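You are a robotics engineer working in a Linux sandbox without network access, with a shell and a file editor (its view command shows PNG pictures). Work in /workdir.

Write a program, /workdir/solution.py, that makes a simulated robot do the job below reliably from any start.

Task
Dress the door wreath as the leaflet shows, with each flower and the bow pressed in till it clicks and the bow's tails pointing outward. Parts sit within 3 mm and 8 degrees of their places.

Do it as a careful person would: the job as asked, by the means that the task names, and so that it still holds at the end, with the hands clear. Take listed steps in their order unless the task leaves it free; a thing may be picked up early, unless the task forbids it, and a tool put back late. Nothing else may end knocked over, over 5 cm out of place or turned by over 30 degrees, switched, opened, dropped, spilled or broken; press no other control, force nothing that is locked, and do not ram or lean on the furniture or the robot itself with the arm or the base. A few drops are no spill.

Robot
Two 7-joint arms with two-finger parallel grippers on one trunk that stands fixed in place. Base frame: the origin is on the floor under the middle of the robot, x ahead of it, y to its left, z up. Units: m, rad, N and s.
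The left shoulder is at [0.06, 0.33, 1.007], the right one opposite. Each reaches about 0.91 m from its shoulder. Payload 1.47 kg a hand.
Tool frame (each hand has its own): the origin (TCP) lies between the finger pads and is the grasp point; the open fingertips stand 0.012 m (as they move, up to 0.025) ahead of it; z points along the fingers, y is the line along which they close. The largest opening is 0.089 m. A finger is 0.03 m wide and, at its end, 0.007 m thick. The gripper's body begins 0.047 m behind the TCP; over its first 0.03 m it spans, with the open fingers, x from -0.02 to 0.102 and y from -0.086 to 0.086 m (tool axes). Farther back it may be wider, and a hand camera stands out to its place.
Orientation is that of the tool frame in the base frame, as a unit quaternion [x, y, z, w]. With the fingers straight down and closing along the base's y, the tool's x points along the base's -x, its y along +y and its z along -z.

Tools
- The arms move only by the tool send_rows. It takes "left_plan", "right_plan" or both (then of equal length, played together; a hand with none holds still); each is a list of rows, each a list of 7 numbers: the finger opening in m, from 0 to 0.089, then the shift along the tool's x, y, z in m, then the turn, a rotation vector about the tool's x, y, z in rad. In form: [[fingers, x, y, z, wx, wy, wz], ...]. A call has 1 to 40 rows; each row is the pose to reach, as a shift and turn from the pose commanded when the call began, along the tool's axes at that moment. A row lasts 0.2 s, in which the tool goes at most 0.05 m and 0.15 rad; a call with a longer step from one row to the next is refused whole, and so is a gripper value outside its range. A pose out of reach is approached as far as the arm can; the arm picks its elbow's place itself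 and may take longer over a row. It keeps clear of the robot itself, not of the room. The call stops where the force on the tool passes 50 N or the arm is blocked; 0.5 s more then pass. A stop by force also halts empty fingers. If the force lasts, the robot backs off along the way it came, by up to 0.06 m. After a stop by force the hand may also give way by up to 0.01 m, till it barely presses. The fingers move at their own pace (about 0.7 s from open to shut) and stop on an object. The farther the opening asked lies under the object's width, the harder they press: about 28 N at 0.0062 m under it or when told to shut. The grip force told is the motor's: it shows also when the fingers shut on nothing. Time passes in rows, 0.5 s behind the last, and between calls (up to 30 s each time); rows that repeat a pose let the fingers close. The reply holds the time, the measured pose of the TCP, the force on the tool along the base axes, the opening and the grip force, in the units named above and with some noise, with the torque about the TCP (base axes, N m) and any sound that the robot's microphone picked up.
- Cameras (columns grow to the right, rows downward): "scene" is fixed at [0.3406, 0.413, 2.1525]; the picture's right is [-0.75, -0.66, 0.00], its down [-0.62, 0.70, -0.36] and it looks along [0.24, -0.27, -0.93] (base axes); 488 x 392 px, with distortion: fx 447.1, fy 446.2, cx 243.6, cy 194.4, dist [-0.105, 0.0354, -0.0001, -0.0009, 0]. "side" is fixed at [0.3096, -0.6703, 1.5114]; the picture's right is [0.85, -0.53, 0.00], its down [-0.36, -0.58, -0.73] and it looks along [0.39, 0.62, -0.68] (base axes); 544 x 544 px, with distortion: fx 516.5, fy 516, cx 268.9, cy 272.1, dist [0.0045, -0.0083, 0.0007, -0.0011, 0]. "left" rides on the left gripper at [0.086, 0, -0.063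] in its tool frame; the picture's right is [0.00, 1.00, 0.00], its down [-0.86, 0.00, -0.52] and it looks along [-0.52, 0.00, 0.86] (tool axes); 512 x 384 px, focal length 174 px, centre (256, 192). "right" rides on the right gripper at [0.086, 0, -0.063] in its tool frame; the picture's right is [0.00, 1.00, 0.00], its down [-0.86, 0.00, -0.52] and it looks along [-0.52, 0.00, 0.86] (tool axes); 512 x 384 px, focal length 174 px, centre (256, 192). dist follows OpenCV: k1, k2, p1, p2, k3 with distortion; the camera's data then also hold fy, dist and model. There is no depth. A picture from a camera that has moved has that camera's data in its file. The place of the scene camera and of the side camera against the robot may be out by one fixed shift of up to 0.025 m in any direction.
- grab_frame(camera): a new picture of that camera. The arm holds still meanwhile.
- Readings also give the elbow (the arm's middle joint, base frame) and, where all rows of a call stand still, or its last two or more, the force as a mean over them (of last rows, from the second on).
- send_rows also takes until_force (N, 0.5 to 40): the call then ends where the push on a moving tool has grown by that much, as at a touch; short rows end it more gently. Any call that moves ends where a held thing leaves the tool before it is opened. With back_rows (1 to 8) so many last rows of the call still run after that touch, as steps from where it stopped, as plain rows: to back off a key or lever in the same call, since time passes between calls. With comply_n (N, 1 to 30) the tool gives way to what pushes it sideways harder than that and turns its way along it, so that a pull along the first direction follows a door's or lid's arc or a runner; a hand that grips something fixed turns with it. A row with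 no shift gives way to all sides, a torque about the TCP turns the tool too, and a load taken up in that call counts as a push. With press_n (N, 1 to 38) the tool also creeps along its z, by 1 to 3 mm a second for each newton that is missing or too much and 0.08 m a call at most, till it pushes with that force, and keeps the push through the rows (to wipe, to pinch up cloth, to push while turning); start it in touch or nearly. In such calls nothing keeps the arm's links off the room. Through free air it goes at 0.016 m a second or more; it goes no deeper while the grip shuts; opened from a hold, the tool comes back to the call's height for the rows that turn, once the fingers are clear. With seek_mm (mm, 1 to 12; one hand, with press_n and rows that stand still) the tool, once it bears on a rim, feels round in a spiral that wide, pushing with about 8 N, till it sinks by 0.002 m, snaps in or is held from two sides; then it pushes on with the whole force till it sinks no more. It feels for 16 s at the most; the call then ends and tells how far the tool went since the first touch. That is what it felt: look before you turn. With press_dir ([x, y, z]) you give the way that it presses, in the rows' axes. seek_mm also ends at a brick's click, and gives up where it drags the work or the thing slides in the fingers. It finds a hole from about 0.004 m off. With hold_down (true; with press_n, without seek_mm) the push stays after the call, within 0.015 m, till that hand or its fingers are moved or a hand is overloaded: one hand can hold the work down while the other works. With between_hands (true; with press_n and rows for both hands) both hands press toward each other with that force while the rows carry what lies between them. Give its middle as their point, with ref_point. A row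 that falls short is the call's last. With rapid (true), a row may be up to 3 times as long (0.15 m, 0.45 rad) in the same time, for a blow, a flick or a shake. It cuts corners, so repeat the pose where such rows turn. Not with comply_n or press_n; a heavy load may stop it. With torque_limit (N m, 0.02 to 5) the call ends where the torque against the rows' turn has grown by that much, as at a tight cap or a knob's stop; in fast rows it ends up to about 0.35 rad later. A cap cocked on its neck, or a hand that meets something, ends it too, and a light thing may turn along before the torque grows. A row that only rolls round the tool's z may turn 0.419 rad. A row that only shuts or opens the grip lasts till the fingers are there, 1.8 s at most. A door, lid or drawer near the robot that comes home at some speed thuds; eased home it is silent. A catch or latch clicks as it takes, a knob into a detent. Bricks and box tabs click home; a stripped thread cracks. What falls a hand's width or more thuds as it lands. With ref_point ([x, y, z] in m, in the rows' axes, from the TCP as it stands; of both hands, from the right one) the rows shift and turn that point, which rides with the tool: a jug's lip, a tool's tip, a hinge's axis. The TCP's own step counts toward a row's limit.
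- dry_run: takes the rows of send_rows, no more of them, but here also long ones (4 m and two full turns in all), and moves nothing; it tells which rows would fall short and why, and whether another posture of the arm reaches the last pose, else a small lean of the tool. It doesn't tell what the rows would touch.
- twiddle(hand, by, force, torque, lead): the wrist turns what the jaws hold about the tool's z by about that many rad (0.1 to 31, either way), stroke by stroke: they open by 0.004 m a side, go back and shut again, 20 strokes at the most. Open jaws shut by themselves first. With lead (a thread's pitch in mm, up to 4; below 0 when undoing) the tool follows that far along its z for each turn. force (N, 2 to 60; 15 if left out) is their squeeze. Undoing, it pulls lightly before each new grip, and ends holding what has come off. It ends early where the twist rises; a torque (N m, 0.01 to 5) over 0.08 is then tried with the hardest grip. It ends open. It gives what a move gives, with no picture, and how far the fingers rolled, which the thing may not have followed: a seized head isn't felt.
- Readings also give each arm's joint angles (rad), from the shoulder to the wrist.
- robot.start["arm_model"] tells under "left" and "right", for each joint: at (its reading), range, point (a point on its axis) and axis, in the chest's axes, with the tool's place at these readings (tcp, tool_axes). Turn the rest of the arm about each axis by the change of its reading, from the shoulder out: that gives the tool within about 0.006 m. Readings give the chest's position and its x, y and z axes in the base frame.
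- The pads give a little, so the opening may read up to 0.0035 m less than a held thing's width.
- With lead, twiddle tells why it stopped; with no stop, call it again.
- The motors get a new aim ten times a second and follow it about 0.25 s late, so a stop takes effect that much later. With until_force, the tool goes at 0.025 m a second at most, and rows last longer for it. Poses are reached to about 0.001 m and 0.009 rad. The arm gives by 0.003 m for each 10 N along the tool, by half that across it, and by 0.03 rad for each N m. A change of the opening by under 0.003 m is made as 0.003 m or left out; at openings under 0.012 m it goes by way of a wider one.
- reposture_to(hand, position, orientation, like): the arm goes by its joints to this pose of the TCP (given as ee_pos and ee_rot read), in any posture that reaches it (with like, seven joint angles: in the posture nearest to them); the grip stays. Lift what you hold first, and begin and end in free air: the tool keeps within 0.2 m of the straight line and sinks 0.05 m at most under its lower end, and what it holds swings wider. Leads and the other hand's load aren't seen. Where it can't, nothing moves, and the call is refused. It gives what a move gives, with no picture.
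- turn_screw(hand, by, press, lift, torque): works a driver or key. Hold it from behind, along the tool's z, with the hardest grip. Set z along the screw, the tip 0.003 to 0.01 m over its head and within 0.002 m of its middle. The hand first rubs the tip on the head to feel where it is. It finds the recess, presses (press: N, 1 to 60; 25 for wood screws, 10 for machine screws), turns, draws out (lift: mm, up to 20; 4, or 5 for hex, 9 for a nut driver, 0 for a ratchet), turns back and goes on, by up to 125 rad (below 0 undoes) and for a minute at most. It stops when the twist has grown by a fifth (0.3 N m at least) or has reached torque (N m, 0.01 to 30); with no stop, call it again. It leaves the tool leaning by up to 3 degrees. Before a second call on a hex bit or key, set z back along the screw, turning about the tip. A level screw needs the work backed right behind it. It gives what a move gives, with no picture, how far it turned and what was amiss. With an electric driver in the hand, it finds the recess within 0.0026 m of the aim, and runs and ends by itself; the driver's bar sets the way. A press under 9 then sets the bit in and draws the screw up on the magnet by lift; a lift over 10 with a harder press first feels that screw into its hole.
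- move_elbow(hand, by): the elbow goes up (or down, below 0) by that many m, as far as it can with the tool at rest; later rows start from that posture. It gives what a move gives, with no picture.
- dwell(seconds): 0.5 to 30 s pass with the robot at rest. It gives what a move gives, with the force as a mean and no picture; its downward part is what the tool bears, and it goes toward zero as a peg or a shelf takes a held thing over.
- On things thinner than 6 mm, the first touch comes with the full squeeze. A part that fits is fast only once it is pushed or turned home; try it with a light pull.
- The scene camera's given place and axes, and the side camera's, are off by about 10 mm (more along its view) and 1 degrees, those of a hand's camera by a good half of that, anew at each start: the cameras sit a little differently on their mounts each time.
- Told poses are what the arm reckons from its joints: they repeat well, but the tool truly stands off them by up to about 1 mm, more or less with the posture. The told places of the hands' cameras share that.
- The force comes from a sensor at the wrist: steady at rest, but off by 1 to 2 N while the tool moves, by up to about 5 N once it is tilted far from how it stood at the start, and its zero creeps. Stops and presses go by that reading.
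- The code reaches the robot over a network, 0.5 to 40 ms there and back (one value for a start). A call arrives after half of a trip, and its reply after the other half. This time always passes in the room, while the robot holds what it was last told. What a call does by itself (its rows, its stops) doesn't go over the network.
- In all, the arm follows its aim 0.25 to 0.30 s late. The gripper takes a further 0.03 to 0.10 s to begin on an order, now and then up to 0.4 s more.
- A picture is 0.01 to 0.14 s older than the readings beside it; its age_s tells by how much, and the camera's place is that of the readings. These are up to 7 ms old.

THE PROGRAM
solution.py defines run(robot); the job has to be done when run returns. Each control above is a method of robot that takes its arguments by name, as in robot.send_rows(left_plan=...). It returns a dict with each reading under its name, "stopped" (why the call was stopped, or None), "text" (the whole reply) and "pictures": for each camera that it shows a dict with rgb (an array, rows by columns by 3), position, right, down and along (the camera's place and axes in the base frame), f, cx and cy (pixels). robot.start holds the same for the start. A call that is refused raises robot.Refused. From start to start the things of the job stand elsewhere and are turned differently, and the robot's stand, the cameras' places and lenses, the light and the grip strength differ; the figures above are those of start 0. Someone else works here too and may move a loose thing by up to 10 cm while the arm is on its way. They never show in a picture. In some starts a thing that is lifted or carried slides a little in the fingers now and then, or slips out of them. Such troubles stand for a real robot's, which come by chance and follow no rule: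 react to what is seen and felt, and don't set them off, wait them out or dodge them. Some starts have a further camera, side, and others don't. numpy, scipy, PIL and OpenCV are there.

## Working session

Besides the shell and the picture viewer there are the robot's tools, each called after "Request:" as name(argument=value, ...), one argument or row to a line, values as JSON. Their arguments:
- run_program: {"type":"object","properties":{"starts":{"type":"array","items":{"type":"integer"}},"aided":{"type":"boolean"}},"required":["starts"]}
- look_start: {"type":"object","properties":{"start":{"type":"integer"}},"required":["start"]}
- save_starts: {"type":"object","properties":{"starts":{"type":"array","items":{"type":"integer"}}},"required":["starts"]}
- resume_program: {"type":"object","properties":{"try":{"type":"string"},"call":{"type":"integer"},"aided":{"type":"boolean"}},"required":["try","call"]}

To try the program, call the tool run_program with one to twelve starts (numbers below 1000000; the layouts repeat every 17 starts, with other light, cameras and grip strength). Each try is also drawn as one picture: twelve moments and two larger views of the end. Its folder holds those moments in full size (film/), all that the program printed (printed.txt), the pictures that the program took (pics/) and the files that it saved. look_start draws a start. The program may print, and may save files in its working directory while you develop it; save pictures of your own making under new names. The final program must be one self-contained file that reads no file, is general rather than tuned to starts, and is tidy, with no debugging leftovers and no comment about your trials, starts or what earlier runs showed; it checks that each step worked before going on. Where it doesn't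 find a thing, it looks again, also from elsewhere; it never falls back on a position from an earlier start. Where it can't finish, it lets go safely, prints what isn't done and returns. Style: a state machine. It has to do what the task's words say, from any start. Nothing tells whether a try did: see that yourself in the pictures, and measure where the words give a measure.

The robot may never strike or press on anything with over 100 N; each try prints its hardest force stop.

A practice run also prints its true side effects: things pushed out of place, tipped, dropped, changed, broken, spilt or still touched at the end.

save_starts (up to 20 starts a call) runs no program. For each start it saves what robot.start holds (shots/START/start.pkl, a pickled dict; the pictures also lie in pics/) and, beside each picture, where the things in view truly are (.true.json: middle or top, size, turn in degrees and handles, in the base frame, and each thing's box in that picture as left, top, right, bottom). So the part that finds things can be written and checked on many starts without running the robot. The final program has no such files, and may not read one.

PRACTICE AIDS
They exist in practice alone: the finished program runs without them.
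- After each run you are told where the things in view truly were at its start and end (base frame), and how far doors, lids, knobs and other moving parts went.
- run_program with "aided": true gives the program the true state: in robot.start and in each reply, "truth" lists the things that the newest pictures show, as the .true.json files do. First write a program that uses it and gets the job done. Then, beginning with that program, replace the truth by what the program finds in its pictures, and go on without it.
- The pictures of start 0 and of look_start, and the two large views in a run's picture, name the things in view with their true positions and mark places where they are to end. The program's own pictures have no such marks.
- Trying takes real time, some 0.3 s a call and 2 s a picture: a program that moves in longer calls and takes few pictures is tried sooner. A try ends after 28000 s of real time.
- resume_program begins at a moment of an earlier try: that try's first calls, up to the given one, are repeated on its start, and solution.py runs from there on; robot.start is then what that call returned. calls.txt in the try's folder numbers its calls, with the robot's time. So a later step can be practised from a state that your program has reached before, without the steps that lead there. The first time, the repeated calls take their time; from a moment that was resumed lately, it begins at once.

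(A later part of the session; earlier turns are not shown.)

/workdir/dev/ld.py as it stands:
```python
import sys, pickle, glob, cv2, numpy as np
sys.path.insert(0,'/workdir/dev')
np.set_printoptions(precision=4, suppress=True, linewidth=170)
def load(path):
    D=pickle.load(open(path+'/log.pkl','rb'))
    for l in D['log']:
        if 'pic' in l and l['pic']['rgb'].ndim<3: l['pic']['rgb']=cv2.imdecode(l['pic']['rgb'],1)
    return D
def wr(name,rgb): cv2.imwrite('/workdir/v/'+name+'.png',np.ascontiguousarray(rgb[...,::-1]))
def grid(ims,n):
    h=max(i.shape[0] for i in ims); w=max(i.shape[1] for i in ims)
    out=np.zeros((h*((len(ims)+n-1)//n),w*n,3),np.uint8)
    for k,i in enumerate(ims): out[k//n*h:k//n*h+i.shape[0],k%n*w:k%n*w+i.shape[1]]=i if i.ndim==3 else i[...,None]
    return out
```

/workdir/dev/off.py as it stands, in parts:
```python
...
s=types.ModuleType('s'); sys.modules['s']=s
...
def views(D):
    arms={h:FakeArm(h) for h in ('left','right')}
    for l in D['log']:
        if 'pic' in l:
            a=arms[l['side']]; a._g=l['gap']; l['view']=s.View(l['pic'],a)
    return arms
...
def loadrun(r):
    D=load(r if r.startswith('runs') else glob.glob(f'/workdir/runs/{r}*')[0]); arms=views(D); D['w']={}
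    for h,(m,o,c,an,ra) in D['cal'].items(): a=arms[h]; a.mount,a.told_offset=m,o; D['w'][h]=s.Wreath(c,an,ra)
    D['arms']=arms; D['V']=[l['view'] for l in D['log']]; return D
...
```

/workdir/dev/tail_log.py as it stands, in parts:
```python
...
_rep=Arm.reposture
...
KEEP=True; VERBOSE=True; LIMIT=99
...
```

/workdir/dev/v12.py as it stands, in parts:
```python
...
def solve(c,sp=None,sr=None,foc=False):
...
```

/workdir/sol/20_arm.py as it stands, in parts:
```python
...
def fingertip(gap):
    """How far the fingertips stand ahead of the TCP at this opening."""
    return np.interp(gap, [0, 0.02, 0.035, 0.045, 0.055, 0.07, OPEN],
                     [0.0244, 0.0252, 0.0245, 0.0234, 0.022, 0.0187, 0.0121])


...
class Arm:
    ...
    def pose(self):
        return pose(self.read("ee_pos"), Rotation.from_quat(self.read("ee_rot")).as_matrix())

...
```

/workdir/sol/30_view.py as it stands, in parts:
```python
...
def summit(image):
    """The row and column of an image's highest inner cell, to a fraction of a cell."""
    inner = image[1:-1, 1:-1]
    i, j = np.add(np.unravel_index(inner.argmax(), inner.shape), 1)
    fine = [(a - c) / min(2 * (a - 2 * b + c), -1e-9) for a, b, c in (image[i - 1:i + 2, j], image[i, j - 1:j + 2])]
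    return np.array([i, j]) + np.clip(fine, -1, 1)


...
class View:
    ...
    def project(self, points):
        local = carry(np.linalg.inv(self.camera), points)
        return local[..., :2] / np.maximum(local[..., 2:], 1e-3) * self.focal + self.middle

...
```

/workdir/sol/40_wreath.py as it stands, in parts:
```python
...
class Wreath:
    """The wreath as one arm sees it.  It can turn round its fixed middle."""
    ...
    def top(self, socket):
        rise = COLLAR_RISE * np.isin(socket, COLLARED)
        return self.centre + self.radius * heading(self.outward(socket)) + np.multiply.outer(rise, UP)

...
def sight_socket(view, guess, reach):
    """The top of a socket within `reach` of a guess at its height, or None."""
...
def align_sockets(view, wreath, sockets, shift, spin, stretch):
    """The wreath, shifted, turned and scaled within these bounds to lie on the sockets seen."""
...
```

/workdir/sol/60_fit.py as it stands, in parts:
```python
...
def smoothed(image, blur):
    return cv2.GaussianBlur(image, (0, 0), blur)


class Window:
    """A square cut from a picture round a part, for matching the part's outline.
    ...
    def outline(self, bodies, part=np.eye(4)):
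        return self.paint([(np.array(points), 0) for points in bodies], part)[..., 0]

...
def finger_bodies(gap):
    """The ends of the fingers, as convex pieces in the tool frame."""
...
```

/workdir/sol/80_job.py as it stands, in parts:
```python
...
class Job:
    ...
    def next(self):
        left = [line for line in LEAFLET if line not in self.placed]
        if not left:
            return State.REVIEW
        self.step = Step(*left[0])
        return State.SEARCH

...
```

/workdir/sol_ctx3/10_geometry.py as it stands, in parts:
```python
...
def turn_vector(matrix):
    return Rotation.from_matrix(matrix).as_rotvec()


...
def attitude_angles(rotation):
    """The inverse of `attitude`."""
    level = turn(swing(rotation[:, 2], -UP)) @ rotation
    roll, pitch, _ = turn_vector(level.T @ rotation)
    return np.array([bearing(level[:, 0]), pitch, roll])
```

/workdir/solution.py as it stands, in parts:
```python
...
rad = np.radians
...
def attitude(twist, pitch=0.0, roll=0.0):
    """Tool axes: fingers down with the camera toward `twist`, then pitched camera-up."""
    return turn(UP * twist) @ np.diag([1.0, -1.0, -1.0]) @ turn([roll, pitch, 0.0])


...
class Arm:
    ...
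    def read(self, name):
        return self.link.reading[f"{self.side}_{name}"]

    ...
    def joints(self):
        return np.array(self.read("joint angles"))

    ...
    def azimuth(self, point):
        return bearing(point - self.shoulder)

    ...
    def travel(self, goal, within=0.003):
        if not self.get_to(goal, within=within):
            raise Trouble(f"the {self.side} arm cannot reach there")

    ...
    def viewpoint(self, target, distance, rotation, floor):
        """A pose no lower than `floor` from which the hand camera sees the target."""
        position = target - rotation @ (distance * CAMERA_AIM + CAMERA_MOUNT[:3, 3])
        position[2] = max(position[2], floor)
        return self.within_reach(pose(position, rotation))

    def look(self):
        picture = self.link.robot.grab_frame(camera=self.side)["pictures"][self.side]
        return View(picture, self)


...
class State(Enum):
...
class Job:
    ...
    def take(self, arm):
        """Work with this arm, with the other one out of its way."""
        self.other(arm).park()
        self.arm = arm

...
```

```bash
cd /workdir && cat > dev/v20.py <<'EOF'
import v12
from v12 import *
def gather1(r,h):
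    D=load(r); arms=views(D); L=D['log']; i0=0 if h=='left' else 10
    a=arms[h]; LL=L[i0:i0+10]
    V=[l['view'] for l in LL]; rough=next(filter(None,map(s.find_wreath,V[2::-1]))); shots=V[3:]
    a.told_offset=np.mean([l['tool'][:3,3]-l['view'].told[:3,3] for l in LL[3:]],0)
    G=[s.align_sockets(v,rough,np.arange(13),0.027,0.1,0.08) for v in shots]
    px=np.full((7,13,2),np.nan)
    for n,k in product(range(7),range(13)):
        p=s.sight_socket(shots[n],G[n].top(k),0.004)
        if p is not None: px[n,k]=shots[n].project(p)
    return dict(px=px,tools=[v.tool for v in shots],rough=(rough.centre,rough.angle),f=shots[0].focal,LL=LL[3:],G=G)
if __name__=='__main__':
  for r,h in (('runs/022_start34','left'),('runs/021_start28','right'),('runs/022_start34','right')):
    c=gather1(r,h); print(r,h,c['f'],[round(l['pic'].get('age_s',0),3) for l in c['LL']], list(c['LL'][0]['pic'].keys()))
    for sp,sr,foc in ((None,None,False),(None,None,True),(0.0005,0.002,False),(0.003,0.01,False)):
        x,res=solve(c,sp,sr,foc); print(sp,foc,(x[6:9]*1000).round(1),x[9].round(3),'mount',(x[:3]*1000).round(1),np.degrees(x[3:6]).round(1),'f',x[11].round(4),'rms',np.sqrt(np.nanmean(res**2,axis=(1,2))).round(2))
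        if sp==0.003: print(np.c_[x[12:].reshape(-1,6)[:,:3]*1000,np.degrees(x[12:].reshape(-1,6)[:,3:])].round(2))
    print(np.array([np.r_[(l['tool'][:3,3]-l['view'].told[:3,3])*1000,np.degrees(s.turn_vector(l['tool'][:3,:3].T@l['view'].told[:3,:3])),l['tool'][:3,3],np.degrees(s.attitude_angles(l['tool'][:3,:3]))] for l in c['LL']]).round(2))
EOF
python dev/v20.py
```

```text
runs/022_start34 left 173.9 [0.055, 0.027, 0.033, 0.028, 0.044, 0.049, 0.032] ['position', 'right', 'down', 'along', 'f', 'cx', 'cy', 'age_s', 'rgb']
None False [679.2  53.1 762.5] -0.007 mount [-6.3 -3.8 -0.4] [-0.1 -0.2  0.8] f -0.0 rms [0.32 0.59 0.39 0.25 0.56 0.33 0.93]
None True [679.2  53.1 762.6] -0.007 mount [-6.2 -3.7  0.1] [-0.1 -0.2  0.8] f -0.0036 rms [0.32 0.61 0.4  0.26 0.54 0.33 0.91]
0.0005 False [679.3  53.  762.6] 0.002 mount [-6.9 -3.3 -0.3] [0.1 0.1 0.4] f -0.0 rms [0.1  0.13 0.17 0.14 0.15 0.1  0.1 ]
0.003 False [679.4  52.5 762.8] 0.005 mount [-6.6 -3.4 -0.5] [0.1 0.2 0.2] f 0.0 rms [0.08 0.11 0.12 0.11 0.12 0.08 0.09]
[[-0.37 -0.86 -0.3   0.04  0.12 -0.12]
 [-0.66 -0.04  0.07  0.02 -0.39 -0.07]
 [ 0.03 -0.4   0.38 -0.31 -0.14  0.07]
 [ 0.1   0.39  0.23  0.14  0.12  0.07]
 [ 0.07 -0.25 -1.05  0.25  0.1   0.22]
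 [ 0.18  0.24  0.45 -0.14  0.04 -0.06]
 [ 0.78  0.62  0.24 -0.09  0.14 -0.09]]
[[ -0.24   0.68  -0.69   0.08  -0.1    0.05   0.61   0.07   0.91 -24.62  29.9   -0.59]
 [ -0.66   0.77  -0.84   0.03  -0.02  -0.01   0.6    0.02   0.87  39.72  30.29  -0.09]
 [ -0.54   0.88  -0.96   0.06   0.02  -0.08   0.62   0.06   0.89  15.17  -0.33   0.16]
 [ -0.17   0.97  -1.01   0.05  -0.01   0.04   0.63   0.07   0.89 -64.42   0.     0.  ]
 [ -0.34   0.87  -1.    -0.04  -0.13   0.03   0.65   0.12   0.87 -90.17  29.92   0.29]
 [ -0.31   1.    -0.64  -0.03  -0.13  -0.12   0.57   0.09   0.84 -25.08  25.14   0.27]
 [ -0.44   0.81  -1.08   0.06  -0.07   0.01   0.57   0.09   0.85 -24.62  41.95  -0.33]]
runs/021_start28 right 173.9 [0.036, 0.042, 0.029, 0.034, 0.022, 0.027, 0.046] ['position', 'right', 'down', 'along', 'f', 'cx', 'cy', 'age_s', 'rgb']
None False [680.2  47.6 767. ] -0.03 mount [ 4.8 -2.3 -2.5] [-0.2 -0.5  0.8] f 0.0 rms [0.24 0.4  0.66 0.59 0.81 1.35 0.74]
None True [680.2  47.6 766.9] -0.03 mount [ 4.8 -2.3 -3. ] [-0.2 -0.5  0.9] f 0.0031 rms [0.23 0.4  0.68 0.58 0.82 1.35 0.73]
0.0005 False [680.4  47.8 766.8] -0.008 mount [ 4.9 -2.2 -2.3] [-0.2 -0.2 -0.4] f 0.0 rms [0.1  0.14 0.18 0.2  0.15 0.14 0.12]
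0.003 False [680.9  47.6 766.3] -0.008 mount [ 5.1 -2.5 -1.8] [-0.2 -0.2 -0.3] f 0.0 rms [0.08 0.1  0.14 0.1  0.13 0.14 0.1 ]
[[-0.29 -0.57 -0.09 -0.06  0.01 -0.18]
 [-0.03  0.37 -0.   -0.02 -0.38 -0.04]
 [ 0.23  1.07 -0.23 -0.16 -0.29  0.25]
 [-0.26  1.15  0.51  0.07  0.47  0.19]
 [ 1.07 -0.14 -0.28  0.21  0.28  0.07]
 [-0.11 -0.74  0.05  0.06 -0.01 -0.14]
 [-0.46 -0.87  0.03  0.02 -0.11 -0.19]]
[[  0.25   0.55   0.01   0.02  -0.05  -0.03   0.61   0.01   0.91  31.7   29.71  -0.12]
 [  0.48   0.77   0.11  -0.07  -0.04   0.03   0.66  -0.03   0.87  96.8   29.98  -0.06]
 [  0.55   0.85   0.25   0.03  -0.07  -0.06   0.63   0.02   0.89  71.77  -0.03   0.16]
 [  0.11   1.09  -0.26   0.03  -0.06  -0.04   0.63   0.03   0.89  -8.14   0.02  -0.23]
 [  0.46   0.93  -0.18   0.01   0.02   0.02   0.6    0.07   0.87 -33.19  29.93   0.21]
 [  0.78   0.65  -0.02   0.08  -0.08  -0.01   0.58  -0.01   0.84  31.75  25.13  -0.3 ]
 [  0.5    0.8   -0.01   0.02  -0.05   0.03   0.58  -0.01   0.85  31.91  41.62   0.28]]
runs/022_start34 right 173.9 [0.032, 0.027, 0.023, 0.028, 0.047, 0.053, 0.029] ['position', 'right', 'down', 'along', 'f', 'cx', 'cy', 'age_s', 'rgb']
None False [679.8  50.2 767. ] 0.005 mount [ 3.4  2.3 -8.3] [-0.3  0.2  0.5] f 0.0 rms [0.13 0.13 0.2  0.15 0.17 0.15 0.15]
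None True [679.8  50.2 766.9] 0.005 mount [ 3.4  2.2 -8.5] [-0.3  0.2  0.6] f 0.0019 rms [0.13 0.14 0.19 0.15 0.17 0.16 0.15]
0.0005 False [679.8  50.1 766.9] 0.004 mount [ 3.6  2.4 -8.2] [-0.3  0.2  0.7] f 0.0 rms [0.09 0.12 0.18 0.12 0.13 0.14 0.13]
0.003 False [679.8  50.3 766.2] 0.006 mount [ 3.6  2.2 -7.4] [-0.3  0.2  0.5] f 0.0 rms [0.08 0.11 0.18 0.11 0.13 0.14 0.12]
[[-0.17  0.32 -0.17  0.05 -0.03  0.07]
 [-0.29  0.2  -0.04  0.02  0.09  0.03]
 [ 0.61 -0.39 -0.05 -0.15 -0.11 -0.03]
 [-0.07 -0.06  0.18 -0.08  0.13 -0.03]
 [-0.07 -0.12  0.04  0.   -0.03 -0.01]
 [ 0.03 -0.03 -0.01 -0.01 -0.03 -0.02]
 [ 0.04  0.25 -0.27  0.04 -0.1   0.08]]
[[ -0.08   0.62  -0.06   0.11   0.01  -0.1    0.62   0.02   0.91  31.84  29.96   0.25]
 [ -0.3    0.72  -0.01  -0.03   0.02  -0.04   0.66  -0.03   0.87  97.05  29.89   0.13]
 [ -0.14   0.7    0.     0.02  -0.03  -0.09   0.63   0.02   0.89  71.61   0.03  -0.16]
 [  0.06   0.84  -0.03   0.04   0.01  -0.04   0.63   0.03   0.89  -7.8   -0.23  -0.02]
 [  0.07   0.56  -0.21   0.02  -0.11  -0.03   0.6    0.07   0.87 -33.49  30.41  -0.05]
 [ -0.03   0.75  -0.26   0.03  -0.02   0.01   0.58  -0.01   0.84  31.97  25.02   0.16]
 [  0.03   0.58   0.04  -0.02  -0.07  -0.05   0.58  -0.01   0.85  31.71  42.02   0.37]]
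```

```bash
cd /workdir && cat > dev/v21.py <<'EOF'
from off import *
from itertools import product
def one(view,tool,gap,side):
    tip = s.fingertip(gap); fingers=s.finger_bodies(gap)[(side<0)::2]
    ends = list(product((-0.02, 0.02), (side*(gap/2-0.005), side*(gap / 2 + 0.016)), (tip + 0.004, tip - 0.014)))
    tot=np.zeros(2)
    for it in range(4):
        window = s.Window(view, s.COLLAR, np.array([0,side*gap/2,tip]), tool)
        light = np.minimum(window.rgb.max(-1) + 0.5 * window.seen.max(-1), 0.7)
        edges = (s.smoothed(light, 1.5) - light) * cv2.erode(np.float32(light > 0), np.ones((9, 9)))
        drawn = window.outline(fingers)
        pattern = (s.smoothed(drawn, 0.6) - s.smoothed(drawn, 1.5)) * window.outline([ends])
        R=7 if it==0 else 4
        down, right = s.summit(cv2.matchTemplate(edges, pattern[R:-R, R:-R], cv2.TM_CCORR)) - R
        tool = tool @ s.pose(0.9 * window.CELL * np.array([right, down, 0]) @ window.from_frame[:3, :3]); tot+=0.9*np.array([right,down])
    return tot,window,fingers
if __name__=='__main__':
  A=[]
  for r in sorted(glob.glob('/workdir/runs/02[12]_*')):
    D=load(r); D['log']=D['log'][:20]; arms=views(D); L=D['log']
    for h,(m,o,c,an,ra) in D['cal'].items():
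        arms[h].mount,arms[h].told_offset=m,o; R=[]
        for l in [l for l in L if l['side']==h]:
            v=l['view']; a=one(v,v.tool,l['gap'],1)[0]; b=one(v,v.tool,l['gap'],-1)[0]; R.append(np.r_[(a+b)/2,a-b])
        print(r[-2:],h[0],(c*1000).round(1),np.median(R,0).round(1),'sd',np.std(R,0).round(1)); A.append(np.median(R,0))
  print(np.median(A,0))
EOF
python dev/v21.py
```

```text
17 l [678.8  49.2 766.2] [ 0.4  1.   0.4 -0.3] sd [0.  0.1 0.1 0.2]
17 r [680.   49.6 768.2] [ 0.5  0.8  0.9 -0.5] sd [0.  0.1 0.1 0.2]
20 l [679.9  50.8 766.3] [ 0.2  0.6  0.3 -0.3] sd [0.  0.1 0.1 0.1]
20 r [679.6  50.1 767.2] [ 0.4  1.3  1.2 -0.7] sd [0.1 0.4 0.3 0.4]
22 l [679.2 -49.8 767.2] [-0.   1.5  0.9 -0.3] sd [0.1 0.2 0.1 0.4]
22 r [679.4 -49.8 765.7] [ 0.5  1.2  0.6 -0. ] sd [0.1 0.2 0.1 0.3]
28 l [680.3  49.8 768.1] [-0.   1.   1.2 -0.3] sd [0.  0.1 0.1 0.3]
28 r [680.6  47.2 766.7] [-0.3  2.1  1.  -0.1] sd [0.1 0.2 0.1 0.3]
34 l [679.4  53.1 762.6] [-0.4  0.6 -0.6  0.3] sd [0.1 0.2 0.1 0.3]
34 r [679.9  50.1 766.9] [ 0.4  0.8  0.8 -0.7] sd [0.  0.2 0.2 0.3]
35 l [679.8 150.  766.9] [ 0.3  1.   0.8 -0.5] sd [0.1 0.2 0.1 0.5]
35 r [679.6 149.8 766.9] [ 0.4  1.2  1.1 -0.6] sd [0.1 0.2 0.2 0.3]
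36 l [680.2 -49.9 766.9] [ 0.3  0.6  0.6 -0.2] sd [0.  0.1 0.1 0.2]
36 r [679.8 -50.4 766.7] [ 0.4  1.   0.8 -0.2] sd [0.1 0.1 0.1 0.3]
37 l [679.9  49.8 766.6] [ 0.4  0.6  0.5 -0.2] sd [0.1 0.1 0.1 0.2]
37 r [680.2  49.8 766.7] [ 0.4  0.9  0.8 -0.5] sd [0.1 0.2 0.1 0.3]
38 l [680.6 -50.1 766.6] [ 0.2  0.6  0.4 -0.2] sd [0.1 0.1 0.1 0.4]
38 r [679.6 -50.1 766.6] [ 0.3  1.2  0.8 -0. ] sd [0.1 0.2 0.1 0.3]
39 l [679.9 -50.  766.7] [ 0.2  0.8  0.5 -0.1] sd [0.  0.1 0.1 0.3]
39 r [679.3 -50.6 767. ] [ 0.4  1.9  0.7 -0.2] sd [0.1 0.1 0.2 0.4]
40 l [680.3  49.2 766.9] [ 0.3  0.4  0.3 -0.5] sd [0.  0.1 0.1 0.2]
40 r [679.6  49.9 766.6] [ 0.5  0.9  0.7 -0.4] sd [0.  0.2 0.1 0.2]
41 l [679.7  49.7 767. ] [ 0.3  0.7  0.7 -0.6] sd [0.  0.1 0.1 0.2]
41 r [679.1  50.4 766.7] [0.2 0.8 0.6 0. ] sd [0.  0.1 0.1 0.1]
[ 0.3118  0.8863  0.7235 -0.2766]
```

```bash
cd /workdir && cat > dev/v22.py <<'EOF'
from off import *
from scipy.optimize import least_squares
def pnp(v,W0):
    G=s.align_sockets(v,W0,np.arange(13),0.009,0.05,0.04); px=np.full((13,2),np.nan)
    for k in range(13):
        p=s.sight_socket(v,G.top(k),0.003)
        if p is not None: px[k]=v.project(p)
    ok=np.isfinite(px[:,0])
    if ok.sum()<8: return None
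    def e(x): return (v.project(s.Wreath(x[:3],x[3]).top(np.arange(13)))-px)[ok].ravel()
    r=least_squares(e,np.r_[G.centre,G.angle],loss='cauchy',f_scale=0.4,x_scale=0.001); return r.x,ok.sum(),np.median(np.abs(r.fun))
r,h=sys.argv[1:3]; D=loadrun(r); W=D['w']['right' if h=='left' else 'left']; W.angle=0
for n,l in enumerate(D['log'][:int(sys.argv[3])]):
    if l['side']==h:
        x=pnp(l['view'],W)
        if x: print(n,l['tag'],round(l['time']),l['tool'][:3,3].round(2),np.degrees(s.attitude_angles(l['tool'][:3,:3])).round(),(x[0][:3]*1000).round(1),x[0][3].round(3),x[1],x[2].round(2))
EOF
python dev/v22.py 022_start34 left 75; head -12 runs/022_start34/printed.txt | cut -c1-150
```

```text
3 prepare 21 [0.61 0.07 0.91] [-25.  30.  -1.] [679.4  51.9 762.3] 0.001 13 0.05
4 prepare 24 [0.6  0.02 0.87] [40. 30. -0.] [680.4  53.6 763.6] 0.002 13 0.17
5 prepare 27 [0.62 0.06 0.89] [15. -0.  0.] [679.4  53.4 762.8] 0.005 10 0.11
6 prepare 31 [0.63 0.07 0.89] [-64.   0.   0.] [679.5  53.2 762.6] 0.004 10 0.11
7 prepare 33 [0.65 0.12 0.87] [-90.  30.   0.] [678.8  52.3 761.1] 0.005 13 0.11
8 prepare 37 [0.57 0.09 0.84] [-25.  25.   0.] [679.4  53.5 762.8] 0.003 9 0.09
9 prepare 39 [0.57 0.09 0.85] [-25.  42.  -0.] [679.1  54.  761.8] 0.003 13 0.08
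24 measure 117 [0.56 0.1  0.91] [70. 10. -0.] [679.8  54.8 763.6] 0.003 8 0.12
27 insert 130 [0.7  0.15 0.84] [-18.  10.   0.] [679.4  53.6 762.7] 0.005 10 0.1
32 check 165 [0.71 0.2  0.84] [-15.  25.  -0.] [678.8  53.7 762.1] 0.019 9 0.1
33 check 167 [0.68 0.11 0.84] [-15.  25.   0.] [678.9  54.2 762.2] 0.019 12 0.15
38 measure 200 [0.56 0.1  0.91] [70. -0.  0.] [679.   55.1 763.3] 0.018 9 0.16
  [0] prepare l
   reposture left True [0.5  0.52 1.  ] [ 0 40  0] [-0.6  0.2  0.8  1.9 -0.1  1.2 -2.9]
[73] == collar 1
  [73] inspect r
   reposture right True [ 0.45 -0.4   0.98] [ 0 20  0] [-0.1  0.1  0.6  2.4 -0.5 -0.   0.4]
   fit #20 q0.86 at [0.804 0.282 0.74 ] tilt 0 | err [-1.   3.  -4.7] true tilt 0
  [91] pick l
   feel 2.0 True [-4 10  0] left [0.2 0.2 1.6] dF [0.  0.3 0.9] 
   grip True w0.0215 asked 0.0179 gap 0.02 f 16.4
  [108] measure l
   held #24 q[0.83, 0.78, 0.72] foot moved [ 1.3 -0.6 -2.1] turned [-0. -0. -0.] at [0.559 0.101 0.884] tilt 0 | err [-0.9  3.4 -1.6] true tilt 0
   reposture right True [ 0.45 -0.4   0.98] [ 0 20  0] [-0.9  0.7  1.1  2.3 -1.9 -0.4  0.7]
```

```bash
cd /workdir && grep -v '^ *$' runs/022_start34/printed.txt | awk '/== yellow gerbera 1$/{exit} {print}' | grep "fit #\|held #\|reposture\|socket\|unwind\|pick [lr]" | sed 's/foot moved.*at \[/at [/' | cut -c1-130
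```

```text
   reposture left True [0.5  0.52 1.  ] [ 0 40  0] [-0.6  0.2  0.8  1.9 -0.1  1.2 -2.9]
   reposture right True [ 0.45 -0.4   0.98] [ 0 20  0] [-0.1  0.1  0.6  2.4 -0.5 -0.   0.4]
   fit #20 q0.86 at [0.804 0.282 0.74 ] tilt 0 | err [-1.   3.  -4.7] true tilt 0
  [91] pick l
   held #24 q[0.83, 0.78, 0.72] at [0.559 0.101 0.884] tilt 0 | err [-0.9  3.4 -1.6] true tilt 0
   reposture right True [ 0.45 -0.4   0.98] [ 0 20  0] [-0.9  0.7  1.1  2.3 -1.9 -0.4  0.7]
   socket [0.769  0.1337 0.7666] moved [0.  0.7 0. ]
   fit #32 q0.78 at [0.767 0.136 0.764] tilt 0 | err [-1.4  3.6 -2.4] true tilt 0
   fit #34 q0.87 at [0.742 0.398 0.741] tilt 0 | err [-2.   3.2 -3.9] true tilt 0
  [176] pick l
   held #38 q[0.85, 0.67, 0.75] at [0.56  0.101 0.886] tilt 0 | err [-0.6  3.2 -1.9] true tilt 1
   reposture right True [ 0.45 -0.4   0.98] [ 0 20  0] [-0.9  0.7  1.1  2.3 -1.8 -0.4  0.7]
   socket [0.6083 0.1518 0.7666] moved [-2.2  0.5  0. ]
   fit #43 q0.79 at [0.608 0.151 0.764] tilt 0 | err [-0.6  3.  -2. ] true tilt 0
   fit #45 q0.85 at [ 0.745 -0.265  0.745] tilt 0 | err [ 0.1 -0.1  0. ] true tilt 0
  [247] pick r
   held #49 q[0.81, 0.8, 0.81] at [ 0.56  -0.1    0.888] tilt 1 | err [-0.   0.2  0.9] true tilt 0
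   socket [ 0.7703 -0.0272  0.7709] moved [-1.   0.4  0. ]
   fit #54 q0.79 at [ 0.77  -0.026  0.768] tilt 0 | err [-0.7  0.5  1.9] true tilt 0
   fit #56 q0.86 at [ 0.745 -0.165  0.745] tilt 0 | err [0.3 0.  0.4] true tilt 0
  [312] pick r
   held #60 q[0.74, 0.78, 0.79] at [ 0.558 -0.1    0.887] tilt 1 | err [-0.7 -0.3  0.2] true tilt 0
   socket [ 0.6131 -0.0492  0.7709] moved [-0.3  0.6  0. ]
   fit #70 q0.79 at [ 0.613 -0.05   0.768] tilt 0 | err [-0.1 -0.   1.7] true tilt 0
   fit #72 q0.93 at [ 0.688 -0.474  0.758] tilt 0 | err [-0.1  0.4  0.2] true tilt 0
  [413] pick r
   held #76 q[0.9, 0.81, 0.71] at [ 0.558 -0.096  0.876] tilt 21 | err [-0.6  0.2  0.7] true tilt 22
   socket [ 0.7705 -0.0279  0.7709] moved [-0.2  0.4  0. ]
   fit #81 q0.89 at [ 0.77  -0.028  0.773] tilt 0 | err [-0.8 -0.   1.8] true tilt 0
   fit #83 q0.95 at [ 0.556 -0.376  0.758] tilt 0 | err [-0.  0. -0.] true tilt 0
  [489] pick r
   held #87 q[0.91, 0.81, 0.71] at [ 0.558 -0.096  0.875] tilt 21 | err [-1.2 -0.1  0.8] true tilt 22
   socket [ 0.613  -0.0492  0.7709] moved [-0.1  0.4  0. ]
   fit #92 q0.95 at [ 0.613 -0.048  0.771] tilt 0 | err [-0.1 -0.3  0.2] true tilt 0
```

```bash
cd /workdir && cat > dev/e_post.py <<'EOF'

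def pnp(v,W0):
    G=align_sockets(v,W0,np.arange(13),0.009,0.05,0.04); px=np.full((13,2),np.nan)
    for k in range(13):
        p=sight_socket(v,G.top(k),0.003)
        if p is not None: px[k]=v.project(p)
    ok=np.isfinite(px[:,0])
    def e(x): return (v.project(Wreath(x[:3],x[3]).top(np.arange(13)))-px)[ok].ravel()
    r=least_squares(e,np.r_[G.centre,G.angle],loss='cauchy',f_scale=0.4,x_scale=0.001); return r.x
def postures(job):
    for arm in job.arms:
        job.take(arm); W=job.wreath; az=arm.azimuth(W.centre); print(arm.side,(W.centre*1000).round(1))
        goal=arm.viewpoint(W.centre,0.24,attitude(az,rad(20)),0.9); arm.travel(goal)
        def rep(tag):
            x=pnp(arm.look(),W); print('  ',tag,arm.joints.round(1),'elbow',np.array(arm.read('elbow')).round(2),(x[:3]*1000).round(1),x[3].round(3))
        rep('as is')
        for sh in ([-2.3,1.3,2.2],[-2.2,.9,2.2],[-1.5,.7,1.6],[-0.8,.6,.9],[0,.4,0],[.8,.4,-.8],[0.84,-1.3,-0.9],[0.84,-0.85,-0.9],[1.6,-.7,-1.5],[2.3,-.6,-2.2],[0,-.4,0],[-.7,-.5,.7]):
            ok=_rep(arm,goal,np.array(sh+[2.0,-.5,1.,.4]))
            if ok: rep(sh)
    return State.FINISH
Job.next=postures; KEEP=False
EOF
cat sol/*.py dev/tail_log.py dev/e_post.py > solution.py; python -c "import solution"
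```

```text
(no output)
```

Request:
run_program(
  starts=[34,28],
  aided=true,
)

```text
start 34: the program ran to its end; ended at 144 s after 130 calls; force stops 0; side effects: none; picture: runs/023_start34/film.png
truly, at the start (base frame, m): leaf collar middle [0.744, 0.395, 0.745], turned -174.0 degrees; leaf collar middle [0.805, 0.279, 0.745], turned 67.0 degrees; leaf collar middle [0.745, -0.165, 0.745], turned -26.0 degrees; leaf collar middle [0.745, -0.265, 0.745], turned 4.0 degrees; blue ribbon bow middle [0.857, -0.39, 0.759], turned -55.0 degrees; purple paper rose middle [0.495, -0.254, 0.752], turned -128.0 degrees; red paper gerbera middle [0.653, 0.537, 0.758], turned 166.0 degrees; white paper daisy middle [0.636, 0.35, 0.762], turned -90.0 degrees; pink paper rose middle [0.636, -0.322, 0.766], turned -90.0 degrees; yellow paper gerbera middle [0.688, -0.474, 0.758], turned -115.0 degrees; white paper daisy middle [0.512, 0.248, 0.758], turned 43.0 degrees; white paper daisy middle [0.636, -0.178, 0.762], turned -90.0 degrees; yellow paper gerbera middle [0.86, 0.48, 0.758], turned 69.0 degrees; pink paper rose middle [0.591, 0.24, 0.766], turned 72.0 degrees; white paper daisy middle [0.517, -0.145, 0.758], turned 72.0 degrees; red paper gerbera middle [0.556, -0.376, 0.758], turned -77.0 degrees
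truly, at the end (base frame, m): leaf collar middle [0.744, 0.395, 0.745], turned -174.0 degrees; leaf collar middle [0.805, 0.279, 0.745], turned 67.0 degrees; leaf collar middle [0.745, -0.165, 0.745], turned -26.0 degrees; leaf collar middle [0.745, -0.265, 0.745], turned 4.0 degrees; blue ribbon bow middle [0.857, -0.39, 0.759], turned -55.0 degrees; purple paper rose middle [0.495, -0.254, 0.752], turned -128.0 degrees; red paper gerbera middle [0.653, 0.537, 0.758], turned 166.0 degrees; white paper daisy middle [0.636, 0.35, 0.762], turned -90.0 degrees; pink paper rose middle [0.636, -0.322, 0.766], turned -90.0 degrees; yellow paper gerbera middle [0.688, -0.474, 0.758], turned -115.0 degrees; white paper daisy middle [0.512, 0.248, 0.758], turned 43.0 degrees; white paper daisy middle [0.636, -0.178, 0.762], turned -90.0 degrees; yellow paper gerbera middle [0.86, 0.48, 0.758], turned 69.0 degrees; pink paper rose middle [0.591, 0.24, 0.766], turned 72.0 degrees; white paper daisy middle [0.517, -0.145, 0.758], turned 72.0 degrees; red paper gerbera middle [0.556, -0.376, 0.758], turned -77.0 degrees
                                                                                                                                                                                                                                                                                                                                                                                                                                                                                                                                                                                                                                                                                                                                                                                                                                                                                                                                                                                                                                                                                                                                                                                                                                                                                                                      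                                                                                                                                                                                                                                                                                                                                                                                                                                                                                                                                                                                                                                                                                                                                                                                                                                                                                                                                                                                                                                                                                                                                                                                                                                                        
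real 106 pictures 46

start 28: the program ran to its end; ended at 144 s after 130 calls; force stops 0; side effects: none; picture: runs/023_start28/film.png
truly, at the start (base frame, m): leaf collar middle [0.736, 0.39, 0.745], turned 91.0 degrees; leaf collar middle [0.747, 0.276, 0.745], turned -85.0 degrees; leaf collar middle [0.825, -0.174, 0.745], turned -3.0 degrees; leaf collar middle [0.852, -0.359, 0.745], turned -43.0 degrees; blue ribbon bow middle [0.559, -0.421, 0.759], turned 24.0 degrees; purple paper rose middle [0.564, -0.236, 0.766], turned -87.0 degrees; red paper gerbera middle [0.505, 0.458, 0.758], turned 119.0 degrees; white paper daisy middle [0.636, 0.35, 0.762], turned -90.0 degrees; pink paper rose middle [0.848, -0.267, 0.752], turned 1.0 degrees; yellow paper gerbera middle [0.521, -0.307, 0.758], turned 36.0 degrees; white paper daisy middle [0.485, 0.32, 0.758], turned -31.0 degrees; white paper daisy middle [0.636, -0.16, 0.762], turned -87.0 degrees; yellow paper gerbera middle [0.625, 0.502, 0.758], turned -105.0 degrees; pink paper rose middle [0.759, 0.519, 0.752], turned 75.0 degrees; white paper daisy middle [0.511, -0.177, 0.758], turned 35.0 degrees; red paper gerbera middle [0.651, -0.43, 0.758], turned 72.0 degrees
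truly, at the end (base frame, m): leaf collar middle [0.736, 0.39, 0.745], turned 91.0 degrees; leaf collar middle [0.747, 0.276, 0.745], turned -85.0 degrees; leaf collar middle [0.825, -0.174, 0.745], turned -3.0 degrees; leaf collar middle [0.852, -0.359, 0.745], turned -43.0 degrees; blue ribbon bow middle [0.559, -0.421, 0.759], turned 24.0 degrees; purple paper rose middle [0.564, -0.236, 0.766], turned -87.0 degrees; red paper gerbera middle [0.505, 0.458, 0.758], turned 119.0 degrees; white paper daisy middle [0.636, 0.35, 0.762], turned -90.0 degrees; pink paper rose middle [0.848, -0.267, 0.752], turned 1.0 degrees; yellow paper gerbera middle [0.521, -0.307, 0.758], turned 36.0 degrees; white paper daisy middle [0.485, 0.32, 0.758], turned -31.0 degrees; white paper daisy middle [0.636, -0.16, 0.762], turned -87.0 degrees; yellow paper gerbera middle [0.625, 0.502, 0.758], turned -105.0 degrees; pink paper rose middle [0.759, 0.519, 0.752], turned 75.0 degrees; white paper daisy middle [0.511, -0.177, 0.758], turned 35.0 degrees; red paper gerbera middle [0.651, -0.43, 0.758], turned 72.0 degrees
                                                                                                                                                                                                                                                                                                                                                                                                                                                                                                                                                                                                                                                                                                                                                                                                                                                                                                                                                                                                                                                                                                                                                                                                                                                                                                                          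                                                                                                                                                                                                                                                                                                                                                                                                                                                                                                                                                                                                                                                                                                                                                                                                                                                                                                                                                                                                                                                                                                                                                                                                                                                    
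real 110 pictures 46
```

```bash
cd /workdir && grep -hv '^ *$' runs/023_*/printed.txt | grep -v "reposture\|Not done" | cut -c1-150
```

```text
  [0] prepare l
left [680.2  49.8 767.8]
   as is [-1.9 -0.6  2.2  1.8  0.7  0.7 -0.4] elbow [0.16 0.17 1.23] [680.3  49.7 767.8] 0.0
   [-2.3, 1.3, 2.2] [-0.4  0.6  1.   1.8 -0.8  0.8  0.5] elbow [0.26 0.37 1.22] [680.8  50.1 767.5] 0.0
   [-2.2, 0.9, 2.2] [-2.4 -0.4  2.7  1.8  0.2  0.6 -0.2] elbow [0.19 0.23 1.26] [680.4  49.8 767.9] -0.0
   [-1.5, 0.7, 1.6] [-0.4  0.6  1.   1.8 -0.8  0.8  0.5] elbow [0.26 0.37 1.23] [680.6  50.3 767.3] 0.001
   [-0.8, 0.6, 0.9] [-0.4  0.6  1.   1.8 -0.8  0.8  0.5] elbow [0.26 0.37 1.22] [680.5  50.5 767.4] 0.0
   [0, 0.4, 0] [ 0.1  0.4  0.4  1.8 -0.2  0.6  0.2] elbow [0.22 0.29 1.26] [680.5  50.3 767.7] 0.0
   [0.8, 0.4, -0.8] [ 0.7  0.4 -0.3  1.8  0.2  0.6 -0.1] elbow [0.19 0.24 1.26] [680.5  49.9 767.8] -0.0
   [0.84, -1.3, -0.9] [ 0.4  0.4 -0.   1.8  0.   0.6 -0. ] elbow [0.2  0.26 1.26] [680.4  50.1 767.8] -0.0
   [0.84, -0.85, -0.9] [ 0.4  0.4 -0.   1.8  0.   0.6 -0. ] elbow [0.2  0.26 1.26] [680.6  50.1 767.8] -0.0
   [1.6, -0.7, -1.5] [ 2.5 -1.2 -1.6  1.7 -1.4  1.3  0.7] elbow [0.31 0.44 1.12] [680.4  50.4 766.9] 0.001
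   [2.3, -0.6, -2.2] [ 2.7 -0.6 -2.1  1.8 -0.8  0.8  0.5] elbow [0.25 0.37 1.23] [680.6  50.4 767.3] -0.0
   [0, -0.4, 0] [ 0.4  0.4  0.   1.8 -0.   0.6  0. ] elbow [0.2  0.27 1.26] [680.4  50.  767.8] -0.0
   [-0.7, -0.5, 0.7] [ 0.1  0.4  0.4  1.8 -0.2  0.6  0.1] elbow [0.22 0.3  1.26] [680.6  50.2 767.7] 0.0
right [680.8  47.6 766.6]
   as is [-0.2  0.8  1.   1.5 -0.9  0.9  0.5] elbow [ 0.29 -0.33  1.19] [679.6  48.  766.4] -0.012
   [-2.3, 1.3, 2.2] [-0.2  0.8  1.1  1.5 -0.9  0.9  0.5] elbow [ 0.3  -0.33  1.18] [679.3  48.1 766.2] -0.013
   [-2.2, 0.9, 2.2] [-2.  -0.7  2.3  1.5  0.7  0.8 -0.4] elbow [ 0.18 -0.14  1.21] [682.   49.8 769.6] -0.011
   [-1.5, 0.7, 1.6] [-0.2  0.8  1.1  1.5 -0.9  0.9  0.5] elbow [ 0.3  -0.33  1.19] [679.6  48.2 766.3] -0.012
   [-0.8, 0.6, 0.9] [-0.2  0.8  1.1  1.5 -0.9  0.9  0.5] elbow [ 0.3  -0.33  1.19] [679.1  47.9 766. ] -0.012
   [0, 0.4, 0] [ 0.4  0.5  0.2  1.6 -0.1  0.7  0.1] elbow [ 0.24 -0.25  1.23] [680.6  48.1 766.7] -0.014
   [0.8, 0.4, -0.8] [ 0.8  0.5 -0.3  1.6  0.2  0.7 -0.1] elbow [ 0.21 -0.2   1.23] [681.5  48.4 767.4] -0.013
   [0.84, -1.3, -0.9] [ 0.5  0.5 -0.   1.6 -0.   0.7  0. ] elbow [ 0.22 -0.23  1.23] [681.1  48.3 767.3] -0.013
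   [0.84, -0.85, -0.9] [ 0.6  0.5 -0.   1.6  0.   0.7  0. ] elbow [ 0.22 -0.23  1.23] [680.7  48.1 766.8] -0.013
   [1.6, -0.7, -1.5] [ 0.8  0.5 -0.3  1.6  0.2  0.7 -0.1] elbow [ 0.21 -0.2   1.23] [681.1  48.7 767.3] -0.013
   [2.3, -0.6, -2.2] [ 2.8 -1.2 -1.7  1.5 -1.4  1.2  0.6] elbow [ 0.33 -0.37  1.12] [679.1  48.3 767.1] -0.009
   [0, -0.4, 0] [ 0.5  0.5  0.   1.6  0.   0.7 -0. ] elbow [ 0.23 -0.23  1.23] [680.9  48.3 767. ] -0.014
   [-0.7, -0.5, 0.7] [ 0.3  0.6  0.3  1.6 -0.2  0.7  0.1] elbow [ 0.24 -0.26  1.23] [680.5  48.4 766.8] -0.013
  [140] finish r
real 110 pictures 46
  [0] prepare l
left [679.6  52.7 762.8]
   as is [-1.9 -0.6  2.2  1.8  0.7  0.7 -0.5] elbow [0.16 0.16 1.23] [680.1  53.3 762.6] 0.006
   [-2.3, 1.3, 2.2] [-0.4  0.6  1.   1.8 -0.8  0.8  0.5] elbow [0.26 0.38 1.23] [680.5  49.2 765.5] -0.0
   [-2.2, 0.9, 2.2] [-2.5 -0.4  2.9  1.8  0.2  0.6 -0.1] elbow [0.19 0.24 1.26] [679.7  51.4 762.5] 0.003
   [-1.5, 0.7, 1.6] [-0.4  0.6  1.   1.8 -0.8  0.8  0.5] elbow [0.26 0.37 1.23] [680.4  49.2 765.5] -0.0
   [-0.8, 0.6, 0.9] [-0.4  0.6  1.   1.8 -0.8  0.8  0.5] elbow [0.26 0.37 1.23] [680.3  49.  765.5] -0.001
   [0, 0.4, 0] [ 0.1  0.4  0.4  1.8 -0.3  0.6  0.2] elbow [0.22 0.3  1.26] [680.8  49.7 765.5] 0.001
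   [0.8, 0.4, -0.8] [ 0.7  0.4 -0.3  1.8  0.2  0.6 -0.1] elbow [0.19 0.24 1.26] [680.7  50.9 765.2] 0.003
   [0.84, -1.3, -0.9] [ 0.5  0.4 -0.1  1.8  0.   0.6 -0. ] elbow [0.2  0.26 1.26] [680.7  50.4 765.4] 0.002
   [0.84, -0.85, -0.9] [ 0.4  0.4 -0.   1.8  0.   0.6 -0. ] elbow [0.2  0.26 1.26] [680.7  50.5 765.4] 0.002
   [1.6, -0.7, -1.5] [ 2.5 -1.2 -1.6  1.7 -1.4  1.3  0.7] elbow [0.31 0.45 1.11] [680.6  47.9 765.6] -0.0
   [2.3, -0.6, -2.2] [ 2.7 -0.6 -2.1  1.8 -0.8  0.8  0.5] elbow [0.25 0.37 1.23] [679.6  48.7 763.4] -0.0
   [0, -0.4, 0] [ 0.4  0.4  0.   1.8 -0.   0.6  0. ] elbow [0.2  0.27 1.26] [680.6  50.1 765.3] 0.002
   [-0.7, -0.5, 0.7] [ 0.1  0.4  0.3  1.8 -0.2  0.6  0.1] elbow [0.22 0.29 1.26] [680.4  49.7 765.8] 0.0
right [679.8  50.2 766.6]
   as is [-0.2  0.8  1.   1.5 -0.9  0.9  0.5] elbow [ 0.29 -0.33  1.19] [679.9  50.1 766.6] 0.005
   [-2.3, 1.3, 2.2] [-0.2  0.8  1.   1.5 -0.9  0.9  0.5] elbow [ 0.3  -0.33  1.19] [680.   50.1 766.3] 0.005
   [-2.2, 0.9, 2.2] [-1.9 -0.7  2.3  1.5  0.7  0.8 -0.4] elbow [ 0.18 -0.14  1.21] [679.6  50.3 766.3] 0.005
   [-1.5, 0.7, 1.6] [-0.2  0.8  1.   1.5 -0.9  0.9  0.5] elbow [ 0.3  -0.33  1.19] [679.7  50.2 766.3] 0.005
   [-0.8, 0.6, 0.9] [-0.2  0.8  1.   1.5 -0.9  0.9  0.5] elbow [ 0.3  -0.33  1.19] [679.9  50.1 766.7] 0.005
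   [0, 0.4, 0] [ 0.4  0.5  0.2  1.6 -0.1  0.7  0.1] elbow [ 0.24 -0.25  1.23] [679.8  50.  766.4] 0.006
   [0.8, 0.4, -0.8] [ 0.8  0.5 -0.3  1.6  0.2  0.7 -0.1] elbow [ 0.21 -0.2   1.23] [679.8  50.3 766.2] 0.005
   [0.84, -1.3, -0.9] [ 0.5  0.5  0.   1.6 -0.   0.7  0. ] elbow [ 0.22 -0.23  1.23] [679.9  50.  766.6] 0.005
   [0.84, -0.85, -0.9] [ 0.5  0.5  0.   1.6 -0.   0.7  0. ] elbow [ 0.22 -0.23  1.23] [679.8  50.  766.5] 0.006
   [1.6, -0.7, -1.5] [ 0.8  0.5 -0.3  1.6  0.2  0.7 -0.1] elbow [ 0.21 -0.2   1.23] [679.9  50.2 766.3] 0.006
   [2.3, -0.6, -2.2] [ 2.8 -1.2 -1.7  1.5 -1.4  1.2  0.6] elbow [ 0.33 -0.37  1.12] [679.4  50.  766.3] 0.005
   [0, -0.4, 0] [ 0.6  0.5  0.   1.6 -0.   0.7  0. ] elbow [ 0.22 -0.23  1.23] [680.   50.1 766.3] 0.005
   [-0.7, -0.5, 0.7] [ 0.3  0.6  0.3  1.6 -0.3  0.7  0.2] elbow [ 0.24 -0.26  1.23] [679.7  49.8 766.5] 0.004
  [140] finish r
real 106 pictures 46
```

```bash
cd /workdir && ls && wc -l sol/*.py && cat mk.sh
```

```text
dev
mk.sh
pics
runs
shots
sol
sol_ctx3
solution.py
start0
summ.py
v
   22 sol/00_head.py
   68 sol/10_geometry.py
  234 sol/20_arm.py
  111 sol/30_view.py
  126 sol/40_wreath.py
   99 sol/50_parts.py
  231 sol/60_fit.py
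  212 sol/70_plan.py
  488 sol/80_job.py
 1591 total
#!/bin/sh
# usage: mk.sh [extra python]  -> solution.py with dev logging
cat sol/*.py dev/tail_log.py > solution.py; echo "$1" >> solution.py; python -m pyflakes solution.py 2>/dev/null; python -c "import solution"
```

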